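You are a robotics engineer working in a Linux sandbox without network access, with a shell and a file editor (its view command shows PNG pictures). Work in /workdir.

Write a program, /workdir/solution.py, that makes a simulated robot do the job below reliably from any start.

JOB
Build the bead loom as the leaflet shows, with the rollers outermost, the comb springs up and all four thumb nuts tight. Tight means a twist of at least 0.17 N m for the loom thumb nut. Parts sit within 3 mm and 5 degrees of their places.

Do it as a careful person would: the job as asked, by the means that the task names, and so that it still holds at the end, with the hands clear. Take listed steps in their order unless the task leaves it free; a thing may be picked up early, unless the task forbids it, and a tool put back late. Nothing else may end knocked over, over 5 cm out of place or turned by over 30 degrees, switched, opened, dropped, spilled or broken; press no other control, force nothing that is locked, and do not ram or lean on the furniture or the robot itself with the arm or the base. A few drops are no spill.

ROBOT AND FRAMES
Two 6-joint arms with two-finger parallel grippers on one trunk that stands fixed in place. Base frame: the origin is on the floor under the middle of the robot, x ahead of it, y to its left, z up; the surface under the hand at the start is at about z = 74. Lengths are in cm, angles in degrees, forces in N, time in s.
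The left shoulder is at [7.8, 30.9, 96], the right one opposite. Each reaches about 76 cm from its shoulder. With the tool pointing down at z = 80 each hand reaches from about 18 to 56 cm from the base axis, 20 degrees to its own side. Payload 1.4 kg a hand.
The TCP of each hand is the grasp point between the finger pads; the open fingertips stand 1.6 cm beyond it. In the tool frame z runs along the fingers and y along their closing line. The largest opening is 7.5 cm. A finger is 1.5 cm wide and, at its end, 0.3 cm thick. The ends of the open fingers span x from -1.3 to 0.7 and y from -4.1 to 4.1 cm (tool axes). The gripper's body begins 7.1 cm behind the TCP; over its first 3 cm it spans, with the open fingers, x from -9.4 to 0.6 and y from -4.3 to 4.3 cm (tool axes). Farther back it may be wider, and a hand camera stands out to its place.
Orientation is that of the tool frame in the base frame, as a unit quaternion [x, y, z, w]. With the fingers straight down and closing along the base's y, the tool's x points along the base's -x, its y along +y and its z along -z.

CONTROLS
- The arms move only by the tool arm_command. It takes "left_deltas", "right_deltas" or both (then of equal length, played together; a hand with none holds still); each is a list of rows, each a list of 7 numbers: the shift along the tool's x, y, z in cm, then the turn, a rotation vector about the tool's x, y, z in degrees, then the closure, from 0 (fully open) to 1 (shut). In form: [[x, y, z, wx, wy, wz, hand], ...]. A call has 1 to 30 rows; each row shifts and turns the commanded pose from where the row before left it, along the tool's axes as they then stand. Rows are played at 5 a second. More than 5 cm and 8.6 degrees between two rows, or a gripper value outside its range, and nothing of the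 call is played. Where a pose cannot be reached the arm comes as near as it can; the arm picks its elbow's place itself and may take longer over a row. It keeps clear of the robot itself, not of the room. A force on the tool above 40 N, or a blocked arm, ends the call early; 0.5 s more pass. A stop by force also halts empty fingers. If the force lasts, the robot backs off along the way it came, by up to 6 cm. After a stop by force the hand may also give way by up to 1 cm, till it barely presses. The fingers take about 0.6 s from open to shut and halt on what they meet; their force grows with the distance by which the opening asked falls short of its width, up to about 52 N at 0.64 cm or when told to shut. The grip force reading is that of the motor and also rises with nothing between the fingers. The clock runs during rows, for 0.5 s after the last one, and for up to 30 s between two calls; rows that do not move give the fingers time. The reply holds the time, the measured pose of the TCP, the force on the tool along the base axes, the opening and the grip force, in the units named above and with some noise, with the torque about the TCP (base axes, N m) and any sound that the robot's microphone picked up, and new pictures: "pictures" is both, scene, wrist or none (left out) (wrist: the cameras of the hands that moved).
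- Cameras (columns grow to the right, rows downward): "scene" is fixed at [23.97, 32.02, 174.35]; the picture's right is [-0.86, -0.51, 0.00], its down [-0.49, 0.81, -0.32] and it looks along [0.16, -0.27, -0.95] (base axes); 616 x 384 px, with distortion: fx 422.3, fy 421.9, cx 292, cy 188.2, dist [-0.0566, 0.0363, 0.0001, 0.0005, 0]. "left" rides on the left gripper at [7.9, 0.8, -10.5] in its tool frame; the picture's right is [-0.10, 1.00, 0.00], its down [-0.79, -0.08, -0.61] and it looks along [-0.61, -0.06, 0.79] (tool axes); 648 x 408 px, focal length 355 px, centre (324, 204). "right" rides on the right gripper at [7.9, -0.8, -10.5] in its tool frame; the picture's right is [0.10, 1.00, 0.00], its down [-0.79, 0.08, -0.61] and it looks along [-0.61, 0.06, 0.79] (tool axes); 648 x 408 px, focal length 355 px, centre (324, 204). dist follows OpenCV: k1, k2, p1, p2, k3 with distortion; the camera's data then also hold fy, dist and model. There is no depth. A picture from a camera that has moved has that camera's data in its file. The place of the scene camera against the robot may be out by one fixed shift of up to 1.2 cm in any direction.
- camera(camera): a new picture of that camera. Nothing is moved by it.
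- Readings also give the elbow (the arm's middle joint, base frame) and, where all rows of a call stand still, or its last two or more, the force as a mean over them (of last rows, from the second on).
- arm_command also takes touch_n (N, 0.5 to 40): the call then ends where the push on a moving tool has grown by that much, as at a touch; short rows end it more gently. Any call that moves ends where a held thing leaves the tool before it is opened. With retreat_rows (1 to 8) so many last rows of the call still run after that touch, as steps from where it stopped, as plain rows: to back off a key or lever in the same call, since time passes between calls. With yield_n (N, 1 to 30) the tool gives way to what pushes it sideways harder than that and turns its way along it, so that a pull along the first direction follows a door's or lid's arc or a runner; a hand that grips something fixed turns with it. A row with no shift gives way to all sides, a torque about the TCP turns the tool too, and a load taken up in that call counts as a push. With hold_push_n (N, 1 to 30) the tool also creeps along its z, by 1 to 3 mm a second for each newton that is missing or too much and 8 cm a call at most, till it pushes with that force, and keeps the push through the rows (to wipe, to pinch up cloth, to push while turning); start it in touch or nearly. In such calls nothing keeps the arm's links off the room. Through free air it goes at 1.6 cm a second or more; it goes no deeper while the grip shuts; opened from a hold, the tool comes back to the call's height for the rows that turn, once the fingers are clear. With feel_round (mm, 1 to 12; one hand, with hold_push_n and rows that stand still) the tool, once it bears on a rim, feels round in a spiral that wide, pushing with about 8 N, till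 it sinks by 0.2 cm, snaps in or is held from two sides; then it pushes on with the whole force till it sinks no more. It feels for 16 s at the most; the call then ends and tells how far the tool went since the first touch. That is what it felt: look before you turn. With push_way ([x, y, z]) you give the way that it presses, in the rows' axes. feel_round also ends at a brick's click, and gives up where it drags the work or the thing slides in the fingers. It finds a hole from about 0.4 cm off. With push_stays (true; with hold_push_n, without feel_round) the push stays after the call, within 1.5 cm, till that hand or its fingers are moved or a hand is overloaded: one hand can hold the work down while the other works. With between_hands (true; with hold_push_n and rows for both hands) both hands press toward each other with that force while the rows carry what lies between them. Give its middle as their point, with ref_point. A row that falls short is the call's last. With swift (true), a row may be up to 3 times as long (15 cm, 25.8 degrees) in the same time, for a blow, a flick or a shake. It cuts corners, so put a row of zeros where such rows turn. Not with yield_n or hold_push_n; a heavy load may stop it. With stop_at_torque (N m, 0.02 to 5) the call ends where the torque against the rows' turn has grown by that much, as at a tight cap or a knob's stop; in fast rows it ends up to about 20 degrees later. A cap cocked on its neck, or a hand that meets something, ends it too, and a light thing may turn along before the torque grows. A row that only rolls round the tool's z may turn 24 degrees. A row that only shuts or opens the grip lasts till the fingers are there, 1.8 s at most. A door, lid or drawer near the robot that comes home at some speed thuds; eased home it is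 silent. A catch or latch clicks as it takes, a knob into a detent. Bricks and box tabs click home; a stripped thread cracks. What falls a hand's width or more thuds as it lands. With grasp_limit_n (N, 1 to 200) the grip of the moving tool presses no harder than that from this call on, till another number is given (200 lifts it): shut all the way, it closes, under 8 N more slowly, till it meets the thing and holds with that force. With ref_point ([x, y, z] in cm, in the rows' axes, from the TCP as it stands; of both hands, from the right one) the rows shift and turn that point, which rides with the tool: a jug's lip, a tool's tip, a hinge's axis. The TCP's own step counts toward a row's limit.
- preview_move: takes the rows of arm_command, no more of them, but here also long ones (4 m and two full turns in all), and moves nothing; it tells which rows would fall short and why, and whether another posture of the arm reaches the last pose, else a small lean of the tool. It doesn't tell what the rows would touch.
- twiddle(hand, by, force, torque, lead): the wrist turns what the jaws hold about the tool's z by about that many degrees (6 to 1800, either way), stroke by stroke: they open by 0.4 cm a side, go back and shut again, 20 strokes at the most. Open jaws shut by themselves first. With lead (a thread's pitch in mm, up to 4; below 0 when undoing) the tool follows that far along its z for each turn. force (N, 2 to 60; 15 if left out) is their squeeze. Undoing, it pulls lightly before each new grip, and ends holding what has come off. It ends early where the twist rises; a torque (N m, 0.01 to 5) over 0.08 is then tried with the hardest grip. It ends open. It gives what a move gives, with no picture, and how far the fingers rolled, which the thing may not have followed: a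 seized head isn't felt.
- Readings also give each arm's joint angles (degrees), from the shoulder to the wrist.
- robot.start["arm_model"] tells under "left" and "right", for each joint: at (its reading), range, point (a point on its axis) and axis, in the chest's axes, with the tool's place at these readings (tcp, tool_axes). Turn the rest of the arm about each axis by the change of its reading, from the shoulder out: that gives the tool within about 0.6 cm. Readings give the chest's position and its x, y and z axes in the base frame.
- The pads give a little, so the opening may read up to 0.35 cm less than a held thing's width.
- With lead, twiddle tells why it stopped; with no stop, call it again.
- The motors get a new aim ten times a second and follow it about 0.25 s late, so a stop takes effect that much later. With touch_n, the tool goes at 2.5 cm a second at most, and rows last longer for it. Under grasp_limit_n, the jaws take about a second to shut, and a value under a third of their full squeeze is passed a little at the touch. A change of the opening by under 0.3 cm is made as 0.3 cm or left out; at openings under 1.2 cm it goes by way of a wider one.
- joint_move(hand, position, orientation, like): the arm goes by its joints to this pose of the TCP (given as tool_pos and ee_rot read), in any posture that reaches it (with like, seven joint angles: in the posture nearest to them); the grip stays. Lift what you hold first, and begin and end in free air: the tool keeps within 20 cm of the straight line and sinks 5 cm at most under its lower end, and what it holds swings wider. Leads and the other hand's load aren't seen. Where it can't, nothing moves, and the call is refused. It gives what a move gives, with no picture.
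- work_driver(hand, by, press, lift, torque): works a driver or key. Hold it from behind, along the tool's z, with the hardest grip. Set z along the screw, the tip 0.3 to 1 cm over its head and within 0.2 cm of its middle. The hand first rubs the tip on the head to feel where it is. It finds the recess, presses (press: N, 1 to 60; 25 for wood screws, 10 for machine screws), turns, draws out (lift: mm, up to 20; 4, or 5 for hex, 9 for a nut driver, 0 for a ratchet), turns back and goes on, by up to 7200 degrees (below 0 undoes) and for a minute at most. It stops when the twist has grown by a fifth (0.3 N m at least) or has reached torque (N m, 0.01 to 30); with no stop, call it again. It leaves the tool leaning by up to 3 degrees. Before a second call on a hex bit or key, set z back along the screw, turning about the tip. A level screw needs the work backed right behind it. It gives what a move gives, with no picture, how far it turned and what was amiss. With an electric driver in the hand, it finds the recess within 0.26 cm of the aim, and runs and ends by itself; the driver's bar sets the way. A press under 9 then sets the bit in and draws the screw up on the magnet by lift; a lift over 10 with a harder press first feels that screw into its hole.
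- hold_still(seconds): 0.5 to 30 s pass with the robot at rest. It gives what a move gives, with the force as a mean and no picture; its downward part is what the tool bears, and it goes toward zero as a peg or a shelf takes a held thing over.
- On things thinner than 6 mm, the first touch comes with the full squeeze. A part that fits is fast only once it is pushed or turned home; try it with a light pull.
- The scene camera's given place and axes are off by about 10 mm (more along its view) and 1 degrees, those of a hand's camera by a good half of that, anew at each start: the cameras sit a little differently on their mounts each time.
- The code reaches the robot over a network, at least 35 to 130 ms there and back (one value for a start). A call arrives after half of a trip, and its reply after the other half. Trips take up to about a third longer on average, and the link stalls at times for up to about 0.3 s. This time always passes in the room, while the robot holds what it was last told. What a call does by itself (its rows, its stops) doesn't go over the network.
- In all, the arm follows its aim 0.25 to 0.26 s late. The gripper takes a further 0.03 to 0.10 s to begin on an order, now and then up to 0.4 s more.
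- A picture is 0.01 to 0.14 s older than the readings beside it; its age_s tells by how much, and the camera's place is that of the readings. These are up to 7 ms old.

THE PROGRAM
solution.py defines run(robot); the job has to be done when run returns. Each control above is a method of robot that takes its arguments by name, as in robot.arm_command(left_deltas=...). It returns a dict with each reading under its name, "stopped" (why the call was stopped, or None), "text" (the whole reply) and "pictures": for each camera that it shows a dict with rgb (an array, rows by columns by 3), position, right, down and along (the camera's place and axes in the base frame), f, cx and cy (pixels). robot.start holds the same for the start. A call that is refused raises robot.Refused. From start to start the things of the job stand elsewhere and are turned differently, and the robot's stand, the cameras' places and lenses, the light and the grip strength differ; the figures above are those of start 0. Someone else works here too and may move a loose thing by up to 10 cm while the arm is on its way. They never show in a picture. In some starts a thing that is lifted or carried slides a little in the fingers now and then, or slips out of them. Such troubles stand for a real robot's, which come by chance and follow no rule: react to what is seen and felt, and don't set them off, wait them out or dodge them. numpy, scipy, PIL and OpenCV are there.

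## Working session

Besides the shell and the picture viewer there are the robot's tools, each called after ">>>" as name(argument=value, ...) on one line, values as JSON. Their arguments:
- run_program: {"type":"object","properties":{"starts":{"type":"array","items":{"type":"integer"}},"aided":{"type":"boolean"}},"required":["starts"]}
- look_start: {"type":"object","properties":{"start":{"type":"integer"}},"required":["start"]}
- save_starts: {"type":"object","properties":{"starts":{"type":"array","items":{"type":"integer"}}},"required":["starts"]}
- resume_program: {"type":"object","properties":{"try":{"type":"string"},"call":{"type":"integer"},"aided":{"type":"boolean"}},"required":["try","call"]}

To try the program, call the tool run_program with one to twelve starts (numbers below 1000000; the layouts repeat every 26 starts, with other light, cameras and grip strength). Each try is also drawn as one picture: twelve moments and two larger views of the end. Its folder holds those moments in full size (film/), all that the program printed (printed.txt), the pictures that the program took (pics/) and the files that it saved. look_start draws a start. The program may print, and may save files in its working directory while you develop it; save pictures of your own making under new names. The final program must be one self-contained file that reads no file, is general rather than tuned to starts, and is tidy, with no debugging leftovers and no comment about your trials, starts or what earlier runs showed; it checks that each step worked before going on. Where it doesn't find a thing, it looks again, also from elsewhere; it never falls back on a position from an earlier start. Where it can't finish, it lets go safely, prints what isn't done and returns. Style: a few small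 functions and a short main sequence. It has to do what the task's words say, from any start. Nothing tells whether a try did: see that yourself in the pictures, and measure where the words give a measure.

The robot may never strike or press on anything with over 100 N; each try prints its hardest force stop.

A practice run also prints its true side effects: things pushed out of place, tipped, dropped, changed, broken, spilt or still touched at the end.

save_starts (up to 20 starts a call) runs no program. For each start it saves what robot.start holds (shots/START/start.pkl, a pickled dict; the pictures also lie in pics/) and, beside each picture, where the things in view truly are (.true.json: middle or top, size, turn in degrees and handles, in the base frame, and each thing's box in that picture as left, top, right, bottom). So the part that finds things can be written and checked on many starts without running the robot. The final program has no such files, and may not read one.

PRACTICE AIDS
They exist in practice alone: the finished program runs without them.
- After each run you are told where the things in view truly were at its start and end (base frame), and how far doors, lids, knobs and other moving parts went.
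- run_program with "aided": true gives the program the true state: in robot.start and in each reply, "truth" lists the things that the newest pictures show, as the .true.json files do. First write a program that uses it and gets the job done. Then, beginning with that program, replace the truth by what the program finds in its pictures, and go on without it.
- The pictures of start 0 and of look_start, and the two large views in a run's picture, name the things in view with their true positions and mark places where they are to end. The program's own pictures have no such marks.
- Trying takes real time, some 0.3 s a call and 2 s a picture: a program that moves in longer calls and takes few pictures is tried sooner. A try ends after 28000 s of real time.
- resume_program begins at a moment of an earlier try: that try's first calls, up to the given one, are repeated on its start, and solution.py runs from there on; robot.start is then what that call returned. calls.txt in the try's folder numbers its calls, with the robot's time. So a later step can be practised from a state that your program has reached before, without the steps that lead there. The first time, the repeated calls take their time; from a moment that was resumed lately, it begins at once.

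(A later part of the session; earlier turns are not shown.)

View /workdir/view/a.png

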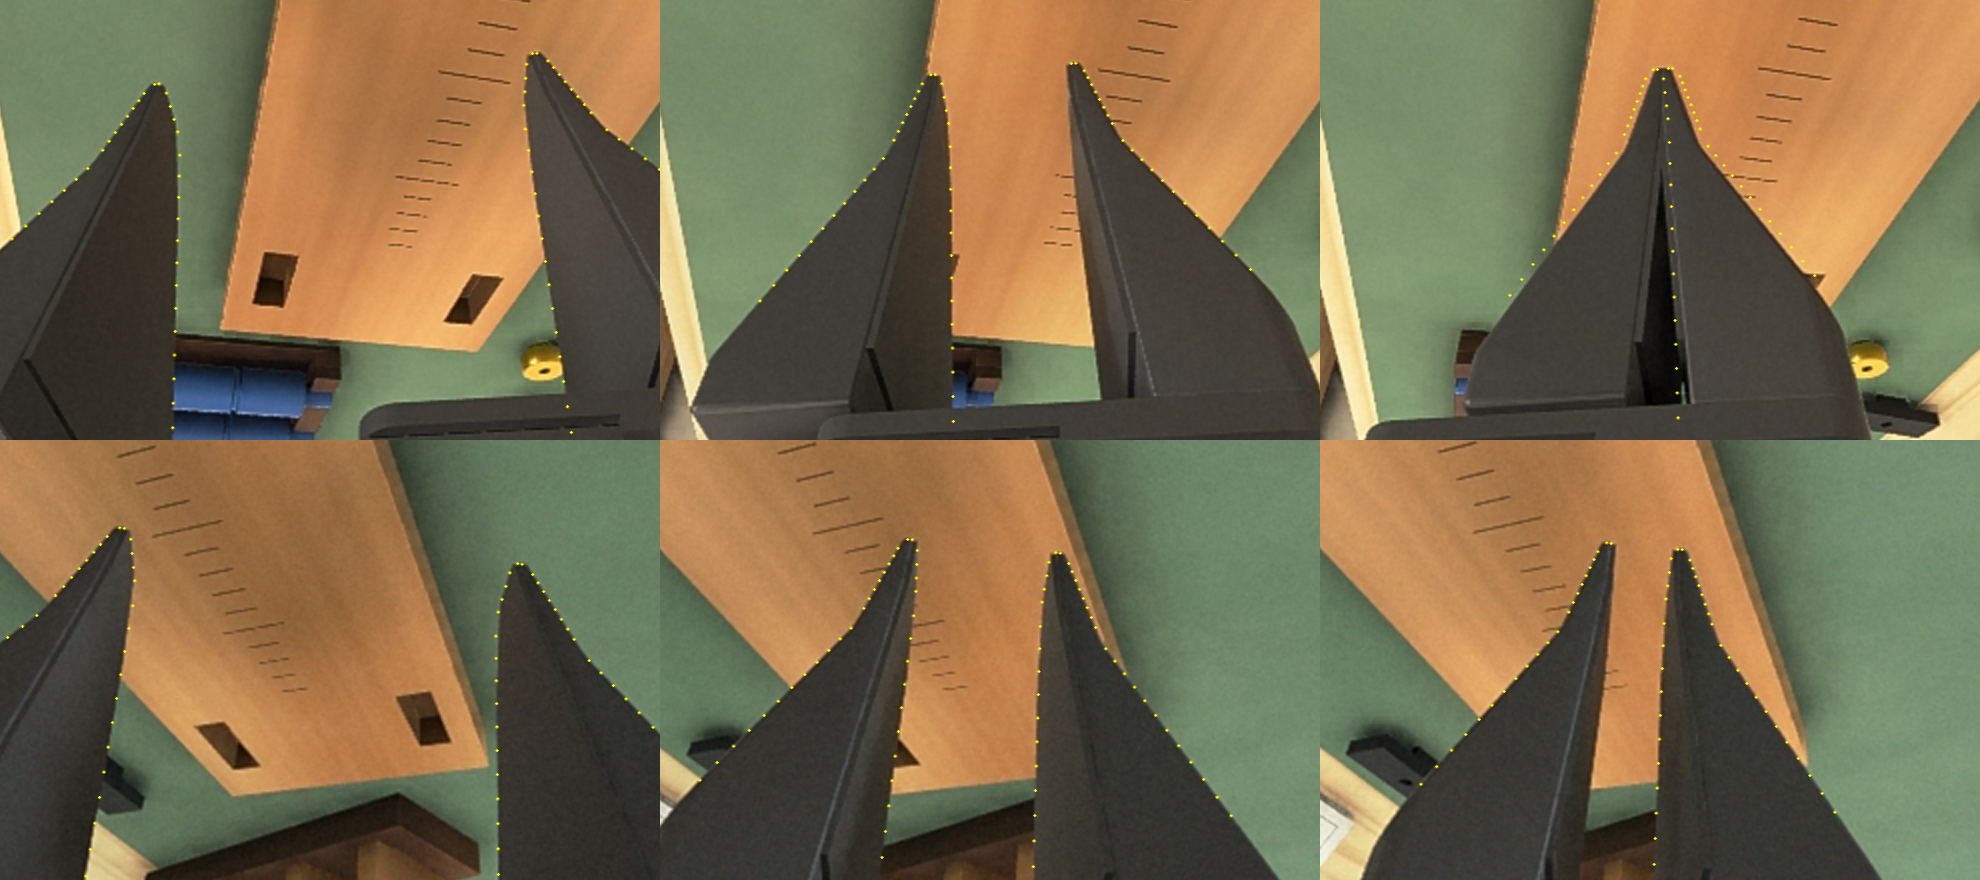

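```bash
cd /workdir; ls; ls dev runs view; wc -l dev/*.py
```

```text
dev
pics
runs
shots
solution.py
start0
view
dev:
arm1.py
cal1.pkl
cal1.py
cal2.py
cal3.py
cal4.py
cal5.py
fing1.py
fing2.py
grid.py
kin.py
lib0.py
mock.py
mont.py
tab.py
vis0.py

runs:
002_start1
004_start0
005_start0
005_start3
006_start0
006_start3
006_start6
007_start0
008_start0

view:
a.png
b.png
   38 dev/arm1.py
   46 dev/cal1.py
   10 dev/cal2.py
   11 dev/cal3.py
   31 dev/cal4.py
   49 dev/cal5.py
   15 dev/fing1.py
   30 dev/fing2.py
   15 dev/grid.py
   26 dev/kin.py
   30 dev/lib0.py
   22 dev/mock.py
    9 dev/mont.py
   13 dev/tab.py
   39 dev/vis0.py
  384 total
```

```bash
cd /workdir; cat dev/kin.py dev/arm1.py dev/mock.py
```

```text
import numpy as np
from scipy.spatial.transform import Rotation as Rot
DOWN=np.diag([-1.,1,-1])
def rx(a): c,s=np.cos(np.radians(a)),np.sin(np.radians(a)); return np.array([[1,0,0],[0,c,-s],[0,s,c]])
def ry(a): c,s=np.cos(np.radians(a)),np.sin(np.radians(a)); return np.array([[c,0,s],[0,1,0],[-s,0,c]])
def rz(a): c,s=np.cos(np.radians(a)),np.sin(np.radians(a)); return np.array([[c,-s,0],[s,c,0],[0,0,1]])
SH={'left':np.array([6.,30,96]),'right':np.array([6.,-30,96])}
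L0,L1,L2,L3,BEND=2.0,26.4,25.224,7.4,13.76
WT=np.array([4.4,0,16.63])
LO=np.array([-148,-88,2,-88,-88,-118.]);HI=np.array([148,118,175,88,88,118.])
def fk(side,q):
    a=np.radians([q[1],q[1]+q[2]-BEND,q[1]+q[2]+q[3]]); L=np.array([L1,L2,L3])
    Z=rz(q[0]); R=Z@ry(q[1]+q[2]+q[3]-180)@rx(q[4])@rz(q[5])@DOWN
    return SH[side]+Z@[L0+L@np.sin(a),0,L@np.cos(a)]+R@WT,R
def ik(side,p,R):
    W=p-R@WT-SH[side]; q1=np.degrees(np.arctan2(W[1],W[0]))
    M=rz(-q1)@R@DOWN
    q5=-np.degrees(np.arcsin(np.clip(M[1,2],-1,1))); ph=np.degrees(np.arctan2(M[0,2],M[2,2])); q6=np.degrees(np.arctan2(M[1,0],M[1,1]))
    a=np.radians(ph+180); r=np.hypot(W[0],W[1])-L0-L3*np.sin(a); z=W[2]-L3*np.cos(a)
    c=(r*r+z*z-L1*L1-L2*L2)/(2*L1*L2)
    if abs(c)>1: return None
    e=np.arccos(c); q2=np.degrees(np.arctan2(r,z)-np.arctan2(L2*np.sin(e),L1+L2*np.cos(e))); q3=np.degrees(e)+BEND
    return np.array([q1,q2,q3,ph+180-q2-q3,q5,q6])
def readq(side,d):
    q=d[side+'_joint angles']; s=1 if side=='left' else -1
    return np.array([-s*q[0],q[1],q[3],q[4],s*(q[5]-90),s*q[6]])
import pickle,time
np.set_printoptions(precision=2, suppress=True, linewidth=200)
def ori(yaw=0,pitch=0,roll=0): return rz(yaw)@ry(-pitch)@rx(roll)@DOWN
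def ok(q,m=2): return q is not None and (q>LO+m).all() and (q<HI-m).all() and q[2]>18
LOG=open('log.txt','w')
def log(*a): print(*a,file=LOG,flush=True)
class Arm:
    def __init__(s,robot,side):
        s.r=robot; s.side=side; s.take(robot.start); s.g=0.; s.sync(s.q)
    def sync(s,q):
        p,R=fk(s.side,q); s.take(s.r.joint_move(hand=s.side,position=list(p),orientation=list(Rot.from_matrix(R).as_quat()))); s.c=q.copy()
    def take(s,d):
        s.d=d; s.p=np.array(d[s.side+'_tool_pos'],float); s.R=Rot.from_quat(d[s.side+'_ee_rot']).as_matrix()
        s.f=np.array(d[s.side+'_contact_force']); s.gap=d[s.side+'_finger_gap']; s.q=ik(s.side,s.p,s.R)
    def rows(s,q,g=None,n=1):
        g=s.g if g is None else g
        while True:
            P=[fk(s.side,s.c+(q-s.c)*i/n) for i in range(n+1)]
            out=np.array([[*(a[1].T@(b[0]-a[0])),*Rot.from_matrix(a[1].T@b[1]).as_rotvec(degrees=True),g] for a,b in zip(P,P[1:])])
            if np.linalg.norm(out[:,:3],axis=1).max()<4.9 and np.linalg.norm(out[:,3:6],axis=1).max()<8.5: break
            n+=1
        s.c=q.copy();s.g=g
        return out.tolist()
    def play(s,rows,**kw):
        for i in range(0,len(rows),30):
            d=s.r.arm_command(**{s.side+'_deltas':rows[i:i+30]},**kw); s.take(d)
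            if d['stopped']: log('stopped',d['stopped']); break
        return d
    def go(s,p,R,g=None,n=1,still=0,**kw):
        q=ik(s.side,np.array(p,float),R); assert ok(q),(p,q)
        return s.play(s.rows(q,g,n)+[[0]*6+[s.g]]*still,**kw)
    def shot(s,tag=''):
        d=s.r.camera(camera=s.side)
        if s.side+'_tool_pos' in d: s.take(d)
        SHOTS.append(dict(tag=tag,side=s.side,pic=d['pictures'][s.side],p=s.p,R=s.R,q=s.q,c=s.c.copy(),gap=s.gap,truth=d.get('truth'),t=s.d['time'],qr=readq(s.side,s.d)))
        return d
SHOTS=[]
def dump(): pickle.dump(SHOTS,open('shots.pkl','wb'))
import sys,pickle,os,runpy; sys.path.insert(0,'/workdir/dev')
from kin import *
class M:
    class Refused(Exception): pass
    def __init__(s,st):
        s.start=pickle.load(open(f'/workdir/shots/{st}/start.pkl','rb')); s.d=dict(s.start); s.d.setdefault('pictures',{c:s.start.get(c) for c in ('left','right','scene')})
        s.T={k:(np.array(s.d[k+'_tool_pos']),Rot.from_quat(s.d[k+'_ee_rot']).as_matrix()) for k in SH}
    def out(s):
        for k,(p,R) in s.T.items():
            s.d[k+'_tool_pos']=p;s.d[k+'_ee_rot']=Rot.from_matrix(R).as_quat(); q=ik(k,p,R); g=1 if k=='left' else -1
            s.d[k+'_joint angles']=[-g*q[0],q[1],0,q[2],q[3],90+g*q[4],g*q[5]]
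        return dict(s.d)
    def joint_move(s,hand,position,orientation,**k): s.T[hand]=(np.array(position),Rot.from_quat(orientation).as_matrix()); return s.out()
    def arm_command(s,**k):
        for h in SH:
            for r in k.get(h+'_deltas',[]):
                p,R=s.T[h]; s.T[h]=(p+R@r[:3],R@Rot.from_rotvec(r[3:6],degrees=True).as_matrix())
        return s.out()
    def camera(s,camera): return s.out()
    def hold_still(s,seconds): return s.out()
os.makedirs('/tmp/mock',exist_ok=True); os.chdir('/tmp/mock')
runpy.run_path('/workdir/solution.py')['run'](M(int(sys.argv[1]))); print(open('log.txt').read())
```

```bash
cd /workdir; cat dev/vis0.py dev/cal1.py dev/cal5.py
```

```text
import cv2,numpy as np,pickle
from scipy.spatial.transform import Rotation as Rot
from scipy.optimize import least_squares
from scipy.spatial import ConvexHull
from kin import *
np.set_printoptions(precision=2,suppress=True,linewidth=200)
def pose(R=np.eye(3),p=(0,0,0)):
    T=np.eye(4);T[:3,:3]=R;T[:3,3]=p;return T
def twist(x): return pose(Rot.from_rotvec(x[3:6],degrees=True).as_matrix(),x[:3])
def untwist(T): return np.r_[T[:3,3],Rot.from_matrix(T[:3,:3]).as_rotvec(degrees=True)]
inv=np.linalg.inv
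def app(T,P): return P@T[:3,:3].T+T[:3,3]
def campose(pic): return pose(np.c_[pic['right'],pic['down'],pic['along']],pic['position'])
def proj(pic,P): return P[...,:2]/np.maximum(P[...,2:],.5)*pic['f']+[pic['cx']-.5,pic['cy']-.5]
def sample(img,uv):
    uv=uv.astype(np.float32); sh=uv.shape[:-1]; uv=uv.reshape(sh[0],-1,2)
    return cv2.remap(img,uv[...,0],uv[...,1],cv2.INTER_LINEAR,borderMode=cv2.BORDER_REPLICATE).reshape(sh+img.shape[2:])
def seg(a,b,n): 
    a,b=np.array(a,float),np.array(b,float); t=(np.arange(n)+.7)/(n+.4); return a+t[:,None]*(b-a),np.tile((b-a)/np.linalg.norm(b-a),(n,1))
def cat(L): return np.vstack([l[0] for l in L]),np.vstack([l[1] for l in L])
def rect(cx,cy,hx,hy,z,nx,ny):
    c=[(cx-hx,cy-hy,z),(cx+hx,cy-hy,z),(cx+hx,cy+hy,z),(cx-hx,cy+hy,z)]
    return [seg(c[i],c[(i+1)%4],(nx,ny)[i%2]) for i in range(4)]
def normals(pic,T,P,D):
    uv=proj(pic,app(T,P)); t=proj(pic,app(T,P+.01*D))-uv; t/=np.linalg.norm(t,axis=1,keepdims=True)+1e-9
    return uv,np.c_[t[:,1],-t[:,0]]
def search(img,uv,n,reach,sig=None):
    s=np.arange(-reach-1,reach+1.1,.5); t=np.c_[-n[:,1],n[:,0]]
    pr=sum(sample(img,uv[:,None]+s[None,:,None]*n[:,None]+k*t[:,None]) for k in (-1.5,0,1.5))/3
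    g=np.linalg.norm(pr[:,2:]-pr[:,:-2],axis=2); s=s[1:-1]
    pk=(g[:,1:-1]>=g[:,:-2])&(g[:,1:-1]>g[:,2:])
    sc=np.where(pk,g[:,1:-1],0)*np.exp(-.5*(s[1:-1]/(sig or reach))**2); k=sc.argmax(1)+1; i=np.arange(len(k))
    a,b,c=g[i,k-1],g[i,k],g[i,k+1]
    return s[k]+.25*(a-c)/np.minimum(a-2*b+c,-1e-6),np.where(sc.max(1)>0,b,0)
def draw(pic,uv,col=(0,255,255),im=None,sc=2):
    if im is None: im=cv2.resize(pic['rgb'][:,:,::-1].copy(),None,fx=sc,fy=sc,interpolation=cv2.INTER_CUBIC)
    for u,v in uv:
        if abs(u)<3000 and abs(v)<3000: cv2.circle(im,(int(((u+.5)*sc-.5)*16),int(((v+.5)*sc-.5)*16)),14,col,-1,cv2.LINE_AA,4)
    return im
import sys; sys.path.insert(0,'/workdir/dev')
from vis0 import *
def basepts(g):
    mx,my,hx,hy=g
    return cat(rect(0,0,6.4,17,2.2,26,68)+sum([rect(a*mx,b*my,hx,hy,2.2,4,10) for a in(-1,1) for b in (-1,1)],[]))
g=np.array([4.5,12.5,.73,2.02])
OUT={}
for st in (0,3,6):
    S=pickle.load(open(f'/workdir/runs/006_start{st}/shots.pkl','rb'))
    tr=[s['truth'] for s in S if s['truth']][0]; tr=tr['things'] if isinstance(tr,dict) else tr
    b=np.array([t['centre'] for t in tr if t['name']=='loom base'][0]); B=pose(p=b-[0,0,1.1])
    for side in SH:
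        V=[s for s in S if s['side']==side]
        mx=np.percentile([s['pic']['rgb'].astype(int).std(2) for s in V[:20]],80,axis=0)
        fing=cv2.dilate(cv2.morphologyEx((mx<7).astype(np.uint8),cv2.MORPH_OPEN,np.ones((3,3))),np.ones((9,9)))
        for s in V:
            pic=s['pic']; hsv=cv2.cvtColor(cv2.GaussianBlur(pic['rgb'],(0,0),1),cv2.COLOR_RGB2HSV)
            m=((hsv[...,0]>7)&(hsv[...,0]<19)&(hsv[...,1]>95)&(hsv[...,2]>110)).astype(np.uint8)
            m&=(hsv[...,2]>.75*np.median(hsv[...,2][m>0])).astype(np.uint8); m=cv2.morphologyEx(m,cv2.MORPH_CLOSE,np.ones((3,3)))
            sdf=cv2.distanceTransform(1-m,cv2.DIST_L2,3)-cv2.distanceTransform(m|fing,cv2.DIST_L2,3)
            T0=inv(campose(pic))@B; P,D=basepts(g); best=None
            def vis(uv): return (sample(fing,uv[:,None])[:,0]==0)&(uv[:,0]>3)&(uv[:,0]<644)&(uv[:,1]>3)&(uv[:,1]<404)
            img=cv2.GaussianBlur(pic['rgb'].astype(np.float32),(0,0),.7)
            for x0 in [(0,0),(3,0),(-3,0),(0,3),(0,-3),(3,3),(3,-3),(-3,3),(-3,-3)]:
                x=np.r_[0,0,0,x0,0.]
                for it in range(4):
                    k=vis(proj(pic,app(twist(x)@T0,P)))
                    x=least_squares(lambda x:np.r_[sample(sdf,proj(pic,app(twist(x)@T0,P[k]))[:,None])[:,0],x/[.3,.3,.3,1,1,1]],x,loss='cauchy',f_scale=(12,6,3,2)[it],diff_step=None,jac=lambda x:np.array([(np.r_[sample(sdf,proj(pic,app(twist(x+e)@T0,P[k]))[:,None])[:,0],(x+e)/[.3,.3,.3,1,1,1]]-np.r_[sample(sdf,proj(pic,app(twist(x-e)@T0,P[k]))[:,None])[:,0],(x-e)/[.3,.3,.3,1,1,1]])/.2 for e in np.eye(6)*.1]).T,max_nfev=10).x
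                for reach in (6,4,3,2):
                    uv,n=normals(pic,twist(x)@T0,P,D); off,sg=search(img,uv,n,reach); k=vis(uv)&(sg>10); tg=uv+off[:,None]*n
                    f=lambda x:np.r_[((proj(pic,app(twist(x)@T0,P[k]))-tg[k])*n[k]).sum(1),x/[5,5,5,10,10,10]]
                    x=least_squares(f,x,loss='cauchy',f_scale=reach/4).x
                r=f(x)[:-6]; sc=(abs(r)<1).sum()/vis(uv).sum()
                if best is None or sc>best[0]: best=(sc,x,k,tg,n,np.median(abs(r)))
                if sc>.9: break
            s['fit']=best; s['T']=twist(best[1])@T0; s['B']=B
        OUT[st,side]=V
        print(st,side,np.array([s['fit'][0] for s in V]),np.mean([s['fit'][5] for s in V]))
A=[s for V in OUT.values() for s in V if s['fit'][0]>.8 and not s['tag']][::2]
def f(z):
    P,D=basepts(z[:4]); r=[]
    for i,s in enumerate(A):
        sc,x,k,tg,n,_=s['fit']; r.append(((proj(s['pic'],app(twist(z[4+6*i:10+6*i])@s['T'],P[k]))-tg[k])*n[k]).sum(1))
    return np.concatenate(r)
r=least_squares(f,np.r_[g,np.zeros(6*len(A))],loss='cauchy',f_scale=.5,max_nfev=8); print(r.x[:4].round(3).tolist(),np.median(abs(r.fun)))
pickle.dump(OUT,open('/workdir/dev/cal1.pkl','wb'))
import sys; sys.path.insert(0,'/workdir/dev')
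from vis0 import *
O=pickle.load(open('/workdir/dev/cal1.pkl','rb'))
def basepts(g):
    mx,my,hx,hy=g
    return cat(rect(0,0,6.4,17,2.2,26,68)+sum([rect(a*mx,b*my,hx,hy,2.2,4,10) for a in(-1,1) for b in (-1,1)],[]))
P,D=basepts([4.5,12.5,.705,2.01])
def nominal(side):
    s=1 if side=='left' else -1
    al=np.array([-.609,-s*.0595,.791]);r=np.array([-s*.0976,.9952,0]); al/=np.linalg.norm(al); r-=al*(r@al); r/=np.linalg.norm(r)
    return pose(np.c_[r,np.cross(al,r),al],[7.94,s*.77,-10.48])
sets=[]
for (st,side),V in O.items():
    V=[s for s in V if s['fit'][0]>.85]; X=nominal(side)
    for s in V:
        Rc=Rot.from_matrix(campose(s['pic'])[:3,:3]@X[:3,:3].T).as_matrix()
        s['q2']=ik(side,s['p'],Rc)
        sc,x,k,tg,n,_=s['fit']
        f=lambda x:((proj(s['pic'],app(twist(x)@s['T'],P[k]))-tg[k])*n[k]).sum(1)
        r=least_squares(f,np.zeros(6),loss='cauchy',f_scale=.3); s['T2']=twist(r.x)@s['T']
        H=r.jac.T@r.jac/.35**2; Cv=inv(H)+np.diag([.015]*3+[.04]*3)**2; s['W']=np.linalg.cholesky(inv(Cv)).T
    print(st,side,'q2-q',np.std([s['q2']-s['q'] for s in V],0),'q2-qr',np.std([s['q2']-s['qr'] for s in V],0))
    sets.append((st,side,V,X))
def run(tilt,persag,name):
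    def model(g,z,side,s,X):
        q=s['q2'].copy(); a=np.sin(np.radians([q[1],q[1]+q[2]-BEND,q[1]+q[2]+q[3]])); M=rz(-q[0])@fk(side,q)[1]
        h=M@[g[0],0,1]; k=1+persag*z[17]
        q[1]+=k*g[1]*(a[0]+.7*a[1]+.2*(a[2]+h[0])); q[2]+=k*g[2]*(a[1]+.3*(a[2]+h[0])); q[3]+=k*g[3]*(a[2]+h[0]); q[4]+=-k*g[4]*h[1]; q[5]+=g[11]*M[2,1]
        q+=g[5:11]*np.clip((s['q2']-s['c'])/[.15,1,.5,.4,.4,.4],-1,1)
        q+=z[:6]
        return pose(p=SH[side])@twist(np.r_[z[12:15],tilt*z[15:17],0])@pose(p=-SH[side])@pose(*fk(side,q)[::-1])@twist(z[6:12])@X
    def res(g,z,st):
        _,side,V,X=st
        return np.r_[np.concatenate([s['W']@untwist(inv(model(g,z,side,s,X))@s['B']@inv(s['T2'])) for s in V]),z/np.r_[1,1,1,2,2,2,.6,.6,.6,.6,.6,.6,1,1,1,.5,.5,.3]]
    g=np.r_[0,.3,.3,.3,.3,np.zeros(7)]; Z=np.zeros((6,18))
    for it in range(5):
        J=[];r=[]
        for i,st in enumerate(sets):
            r0=res(g,Z[i],st); Ji=np.zeros((len(r0),12+6*18))
            for j in range(12): Ji[:,j]=(res(g+np.eye(12)[j]*1e-3,Z[i],st)-r0)/1e-3
            for j in range(18): Ji[:,12+18*i+j]=(res(g,Z[i]+np.eye(18)[j]*1e-3,st)-r0)/1e-3
            J.append(Ji);r.append(r0)
        J=np.vstack(J);r=np.concatenate(r); w=(1+(r/2)**2)**-.25
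        d=-np.linalg.lstsq(np.vstack([J*w[:,None],np.eye(120)*.1]),np.r_[r*w,np.zeros(120)],rcond=None)[0]; g+=d[:12];Z+=d[12:].reshape(6,18)
    print(name,'rms',r.std().round(2),'g',g)
    for z,(st,side,V,X) in zip(Z,sets):
        E=np.array([untwist(inv(model(g,z,side,s,X)@inv(X))@s['B']@inv(s['T2'])@inv(X)) for s in V])
        print('  ',E.std(0),z)
run(0,0,'plain');run(1,1,'tilt+persag')
```

```bash
cd /workdir; cat dev/fing1.py dev/fing2.py dev/grid.py dev/tab.py; cat solution.py | tail -60; cat shots/0/pics/*scene.true.json | head -c 3000
```

```text
import sys; sys.path.insert(0,'/workdir/dev')
from vis0 import *
def nominal(side):
    s=1 if side=='left' else -1
    al=np.array([-.609,-s*.0595,.791]);r=np.array([-s*.0976,.9952,0]); al/=np.linalg.norm(al); r-=al*(r@al); r/=np.linalg.norm(r)
    return pose(np.c_[r,np.cross(al,r),al],[7.94,s*.77,-10.48])
if __name__=='__main__':
    S=pickle.load(open('/workdir/runs/008_start0/shots.pkl','rb'))
    X=twist([-.1,.11,-.84,0,-.3,.24])@nominal('left')
    def back(u,v,ax,val,X=X):
        d=X[:3,:3]@[(u-323.5)/354.7,(v-203.5)/354.7,1]; return X[:3,3]+d*(val-X[ax,3])/d[ax]
    for n,(a,b) in dict(tipL=(1085,705),kinkL=(990,548),padL=(968,167),tipRi=(1355,680),tipRo=(1378,678),kinkR=(1458,522),padR=(1492,135),padRo=(1503,135)).items():
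        print(n,back(647-(220+(a-800)/4),407-(80+b/4),0,.65))
    for n,(u,v) in dict(tipLi=(231,163),tipLo=(226,163),baseL=(71,330),baseL2=(85,305),tipRi=(415,147),tipRo=(421,147),r1=(452,190),r2=(562,268),r3=(606,336)).items(): print(n,back(u,v,0,.65))
    for n,(u,v,y) in dict(l1=(238,182,-3.75),l2=(238,260,-3.75),l3=(236,365,-3.75),r1=(413,166,3.75),r2=(424,250,3.75),r3=(434,316,3.75)).items(): print(n,back(u,v,1,y))
import sys; sys.path.insert(0,'/workdir/dev')
from vis0 import *
from fing1 import nominal
S=pickle.load(open('/workdir/runs/008_start0/shots.pkl','rb'))[:10]
# g: xf,t0,t1,z1,t2,x2, xt,xb,ti,  t_in0
g0=np.array([.65,.28,.75,-1.1,2.3,.65,-.7,-5.2,.35,0.,.65])
def model(g,gap,cy):
    xf,t0,t1,z1,t2,x2,xt,xb,ti,tin,x1=g; L=[]
    for s in (-1,1):
        y=lambda t:s*(gap/2+t)
        L+=[seg((xf,y(t0),1.45),(x1,y(t1),z1+.15),8),seg((x1,y(t1),z1),(x2,y(t2),-4.6),12),seg((xf,y(.05),1.6),(xf,y(t0-.05),1.6),2)]
        if s*(s*gap/2-cy)>.6: L+=[seg((xt,y(tin),1.6),(xb,y(ti),-4.4),16),seg((xf,y(tin),1.6),(xt,y(tin),1.6),4)]
        elif s*(s*gap/2-cy)<-.1 and gap>.5: L+=[seg((xf,y(tin),1.6),(xf,y(tin+.1),-.5),6)]
    return cat(L)
z=np.r_[g0,[-.1,.11,-.54,0,-.3,.24],[.11,.56,.31,.08,-.16,.13]]
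def Tof(z,s): return inv(twist(z[11:17] if s['side']=='left' else z[17:23])@nominal(s['side']))
for s in S: s['img']=cv2.GaussianBlur(s['pic']['rgb'].astype(np.float32),(0,0),.7); s['cy']=.9 if s['side']=='left' else -.2
for reach in (10,10,6,4,3,2,2):
    for s in S:
        P,D=model(z[:11],s['gap'],s['cy']); uv,n=normals(s['pic'],Tof(z,s),P,D); off,sg=search(s['img'],uv,n,reach); s['m']=(uv+off[:,None]*n,n,sg>12)
    def f(z):
        r=[]
        for s in S:
            tg,n,k=s['m']; P,D=model(z[:11],s['gap'],s['cy']); r.append(((proj(s['pic'],app(Tof(z,s),P))-tg)*n).sum(1)[k])
        return np.r_[np.concatenate(r),(z[:11]-g0)/np.r_[.001,.5,.5,.5,.5,.02,.5,.5,.5,.2,.02]*.1,z[11:]/.6*.1]
    r=least_squares(f,z,loss='cauchy',f_scale=reach/5); z=r.x; print(reach,np.median(abs(r.fun)).round(3),z)
ims=[]
for s in (S[0],S[2],S[4],S[5],S[7],S[8]):
    P,D=model(z[:11],s['gap'],s['cy']); ims.append(draw(s['pic'],proj(s['pic'],app(Tof(z,s),P)),sc=2)[240:680,300:960])
cv2.imwrite('/workdir/view/a.png',np.vstack([np.hstack(ims[:3]),np.hstack(ims[3:])]))
import sys,cv2,numpy as np,os
# usage: grid.py out cols scale files...
out,cols,sc=sys.argv[1],int(sys.argv[2]),float(sys.argv[3])
ims=[]
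for f in sys.argv[4:]:
    crop=None
    if ':' in f: f,c=f.split(':'); crop=[int(x) for x in c.split(',')]
    im=cv2.imread(f)
    if crop: im=im[crop[1]:crop[3],crop[0]:crop[2]]
    im=cv2.resize(im,None,fx=sc,fy=sc,interpolation=cv2.INTER_CUBIC if sc>1 else cv2.INTER_AREA)
    cv2.putText(im,os.path.basename(f)[:-4],(5,15),0,0.5,(0,255,255),1); ims.append(im)
H=max(i.shape[0] for i in ims);W=max(i.shape[1] for i in ims)
ims=[cv2.copyMakeBorder(i,0,H-i.shape[0],0,W-i.shape[1],0) for i in ims]
while len(ims)%cols: ims.append(ims[0]*0)
cv2.imwrite('/workdir/view/'+out+'.png',np.vstack([np.hstack(ims[i:i+cols]) for i in range(0,len(ims),cols)]))
import json
for s in range(26):
    seen={}
    for c in ('scene','left','right'):
        for t in json.load(open(f'shots/{s}/pics/000_{c}.true.json'))['things']:
            seen[(t['name'],tuple(t['centre']))]=t
    out={}
    for (n,c),t in sorted(seen.items()):
        out.setdefault(n,[]).append("(%.0f,%.0f,%.1f y%d%s)"%(*c,t['yaw'],' t%d'%t['tilt'] if t['tilt'] else ''))
    print(s,'; '.join(n.split()[-1]+' '+''.join(v) for n,v in out.items()))
    sz=set((n,tuple(t['size'])) for (n,c),t in seen.items())
    if s==0: S=sz
    elif sz!=S: print('   ',sz-S)
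            out=np.array([[*(a[1].T@(b[0]-a[0])),*Rot.from_matrix(a[1].T@b[1]).as_rotvec(degrees=True),g] for a,b in zip(P,P[1:])])
            if np.linalg.norm(out[:,:3],axis=1).max()<4.9 and np.linalg.norm(out[:,3:6],axis=1).max()<8.5: break
            n+=1
        s.c=q.copy();s.g=g
        return out.tolist()
    def play(s,rows,**kw):
        for i in range(0,len(rows),30):
            d=s.r.arm_command(**{s.side+'_deltas':rows[i:i+30]},**kw); s.take(d)
            if d['stopped']: log('stopped',d['stopped']); break
        return d
    def go(s,p,R,g=None,n=1,still=0,**kw):
        q=ik(s.side,np.array(p,float),R); assert ok(q),(p,q)
        return s.play(s.rows(q,g,n)+[[0]*6+[s.g]]*still,**kw)
    def shot(s,tag=''):
        d=s.r.camera(camera=s.side)
        if s.side+'_tool_pos' in d: s.take(d)
        SHOTS.append(dict(tag=tag,side=s.side,pic=d['pictures'][s.side],p=s.p,R=s.R,q=s.q,c=s.c.copy(),gap=s.gap,truth=d.get('truth'),t=s.d['time'],qr=readq(s.side,s.d)))
        return d
SHOTS=[]
def dump(): pickle.dump(SHOTS,open('shots.pkl','wb'))
def run(robot):
    arms={s:Arm(robot,s) for s in SH}; L=arms['left'];R=arms['right']
    for side,sg in (('left',1),('right',-1)):
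        arms[side].go([28,sg*42,98],ori(sg*20))
    for side,sg in (('left',1),('right',-1)):
        A=arms[side]
        A.go([36,sg*18,94],ori(0)); A.go([42,sg*3+7,83],ori(-sg*70,10))
        for g in (0,.33,.66,.85,1):
            A.play(A.rows(A.c,g)+[[0]*6+[g]]*5); A.shot('finger')
        A.go([36,sg*18,94],ori(0),g=0); A.go([28,sg*42,98],ori(sg*20))
    # gripper from the side
    def look(A,tgt,yaw,pitch,dist,tag,u=-.25):
        Rm=ori(yaw,pitch); dr=np.array([-.609,0,.791])+u*np.array([-.79,0,-.61])
        p=np.array(tgt)-Rm@(np.array([7.9,0,-10.5])+dist*dr/np.linalg.norm(dr)); q=ik(A.side,p,Rm)
        if not ok(q): log('no',tag,p,q); return
        A.play(A.rows(q)+[[0]*6+[A.g]]*2); A.shot(tag); SHOTS[-1]['other']=(arms['right'].q,arms['right'].c,arms['right'].gap)
    for yaw,g in ((0,0),(90,0),(-60,0),(0,.66)):
        R.go([36,-10,88],ori(yaw+20,0),g=g,still=4)
        look(L,[36,-10,95],-60,45,30,'grip',u=-.05)
        look(L,[36,-10,89],-60,35,24,'grip',u=0)
        L.go([32,25,98],ori(-40,20))
    R.go([28,-42,98],ori(-20),g=0)
    L.go([36,30,98],ori(0))
    for yaw,pitch,dist in ((21,25,16),(-15,20,17),(55,20,17),(21,-15,20),(-69,0,20)):
        L.go([40,32,96],ori(yaw,5)); look(L,[47.6,34.6,79],yaw,pitch,dist+3,'cheek',u=-.1)
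    L.go([40,30,96],ori(0))
    for yaw,pitch in ((-10,35),(-50,30)): look(L,[61.5,22.6,74.7],yaw,pitch,20,'cap',u=-.1)
    L.go([40,30,96],ori(0))
    for yaw,pitch,t in ((0,0,(42.3,-24,76)),(90,0,(42.3,-22,76)),(-90,0,(42.3,-28,76)),(-70,30,(42.3,-31.5,76)),(0,30,(42.3,-27,76))):
        R.go([38,-26,94],ori(yaw)); look(R,t,yaw,pitch,20,'tray',u=-.1)
    for yaw,pitch in ((0,0),(-30,25)): look(R,(34.3,-37.8,74.7),yaw,pitch,19,'nut',u=-.1)
    R.go([28,-42,98],ori(-20),g=0)
    # pulses
    A=L; A.go([48,20,86],ori(0,10),still=2); q0=A.c.copy(); D=np.array([.5,1.8,1.0,1,1,1]); out=[]
    rng=np.random.default_rng(0)
    for it in range(90):
        qa=(A.q+readq('left',A.d))/2; amp=D*rng.uniform(.7,2.2,6)*np.where(rng.normal(0,.7,6)+q0-qa>0,1,-1)
        A.play(A.rows(qa)+A.rows(qa+amp)+A.rows(qa)); out.append((amp,(A.q+readq('left',A.d))/2-qa))
    pickle.dump(out,open('pulse.pkl','wb'))
    dump()
{"time_s": 0.0, "things": [{"name": "loom base", "centre": [47.3, 7.1, 75.1], "size": [34.0, 12.8, 2.2], "yaw": -90.0, "tilt": 0, "foot_top_z": [74.0, 76.2], "box": [213, 118, 332, 258]}, {"name": "loom cheek", "centre": [47.6, 34.6, 78.5], "size": [6.8, 1.4, 7.9], "yaw": -69.0, "tilt": 0, "foot_top_z": [74.6, 82.5], "box": [197, 263, 215, 296]}, {"name": "saddle cap", "centre": [61.5, 22.6, 74.7], "size": [6.8, 2.3, 1.4], "yaw": -87.0, "tilt": 0, "foot_top_z": [74.0, 75.4], "box": [179, 194, 203, 223]}, {"name": "loom cheek", "centre": [52.8, 36.6, 78.5], "size": [6.8, 1.4, 7.9], "yaw": 111.0, "tilt": 0, "foot_top_z": [74.6, 82.5], "box": [173, 258, 192, 292]}, {"name": "saddle cap", "centre": [60.7, 1.1, 74.7], "size": [6.8, 2.3, 1.4], "yaw": -74.0, "tilt": 0, "foot_top_z": [74.0, 75.4], "box": [234, 127, 251, 153]}, {"name": "loom cheek", "centre": [57.9, 38.5, 78.5], "size":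 [6.8, 1.4, 7.9], "yaw": -69.0, "tilt": 0, "foot_top_z": [74.6, 82.5], "box": [149, 254, 169, 287]}, {"name": "saddle cap", "centre": [63.3, -19.7, 74.7], "size": [6.8, 2.3, 1.4], "yaw": 169.0, "tilt": 0, "foot_top_z": [74.0, 75.4], "box": [265, 65, 289, 86]}, {"name": "loom cheek", "centre": [63.1, 40.5, 78.5], "size": [6.8, 1.4, 7.9], "yaw": -69.0, "tilt": 0, "foot_top_z": [74.6, 82.5], "box": [124, 249, 147, 283]}, {"name": "saddle cap", "centre": [61.1, -32.2, 74.7], "size": [6.8, 2.3, 1.4], "yaw": 48.0, "tilt": 0, "foot_top_z": [74.0, 75.4], "box": [295, 38, 321, 52]}, {"name": "warp roller", "centre": [42.3, -16.7, 75.9], "size": [2.4, 10.6, 2.4], "yaw": -90.0, "tilt": 0, "foot_top_z": [74.7, 77.1], "box": [322, 107, 360, 130]}, {"name": "comb bar", "centre": [42.3, -26.9, 75.9], "size": [1.2, 10.4, 2.3], "yaw": -90.0, "tilt": 0, "foot_top_z": [74.7, 77.0], "box": [341, 77, 379, 99]}, {"name": "warp roller", "centre": [42.3, -22.1, 75.9], "size": [2.4, 10.6, 2.4], "yaw": -90.0, "tilt": 0, "foot_top_z": [74.7, 77.1], "box": [332, 91, 370, 114]}, {"name": "comb bar", "centre": [42.3, -31.5, 75.9], "size": [1.2, 10.4, 2.3], "yaw": -90.0, "tilt": 0, "foot_top_z": [74.7, 77.0], "box": [350, 65, 386, 86]}, {"name": "loom thumb nut", "centre": [34.3, -37.8, 74.7], "size": [2.4, 2.4, 1.4], "yaw": -52.0, "tilt": 0, "foot_top_z": [74.0, 75.4]}, {"name": "loom thumb nut", "centre": [58.8, -12.8, 74.7], "size": [2.4, 2.4, 1.4], "yaw": -26.0, "tilt": 0, "foot_top_z": [74.0, 75.4], "box": [273, 97, 282, 107]}, {"name": "loom thumb nut", "centre": [53.1, -36.3, 74.7], "size": [2.4, 2.4, 1.4], "yaw": -46.0, "tilt": 0, "foot_top_z": [74.0, 75.4], "box": [336, 42, 346, 52]}]}
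```

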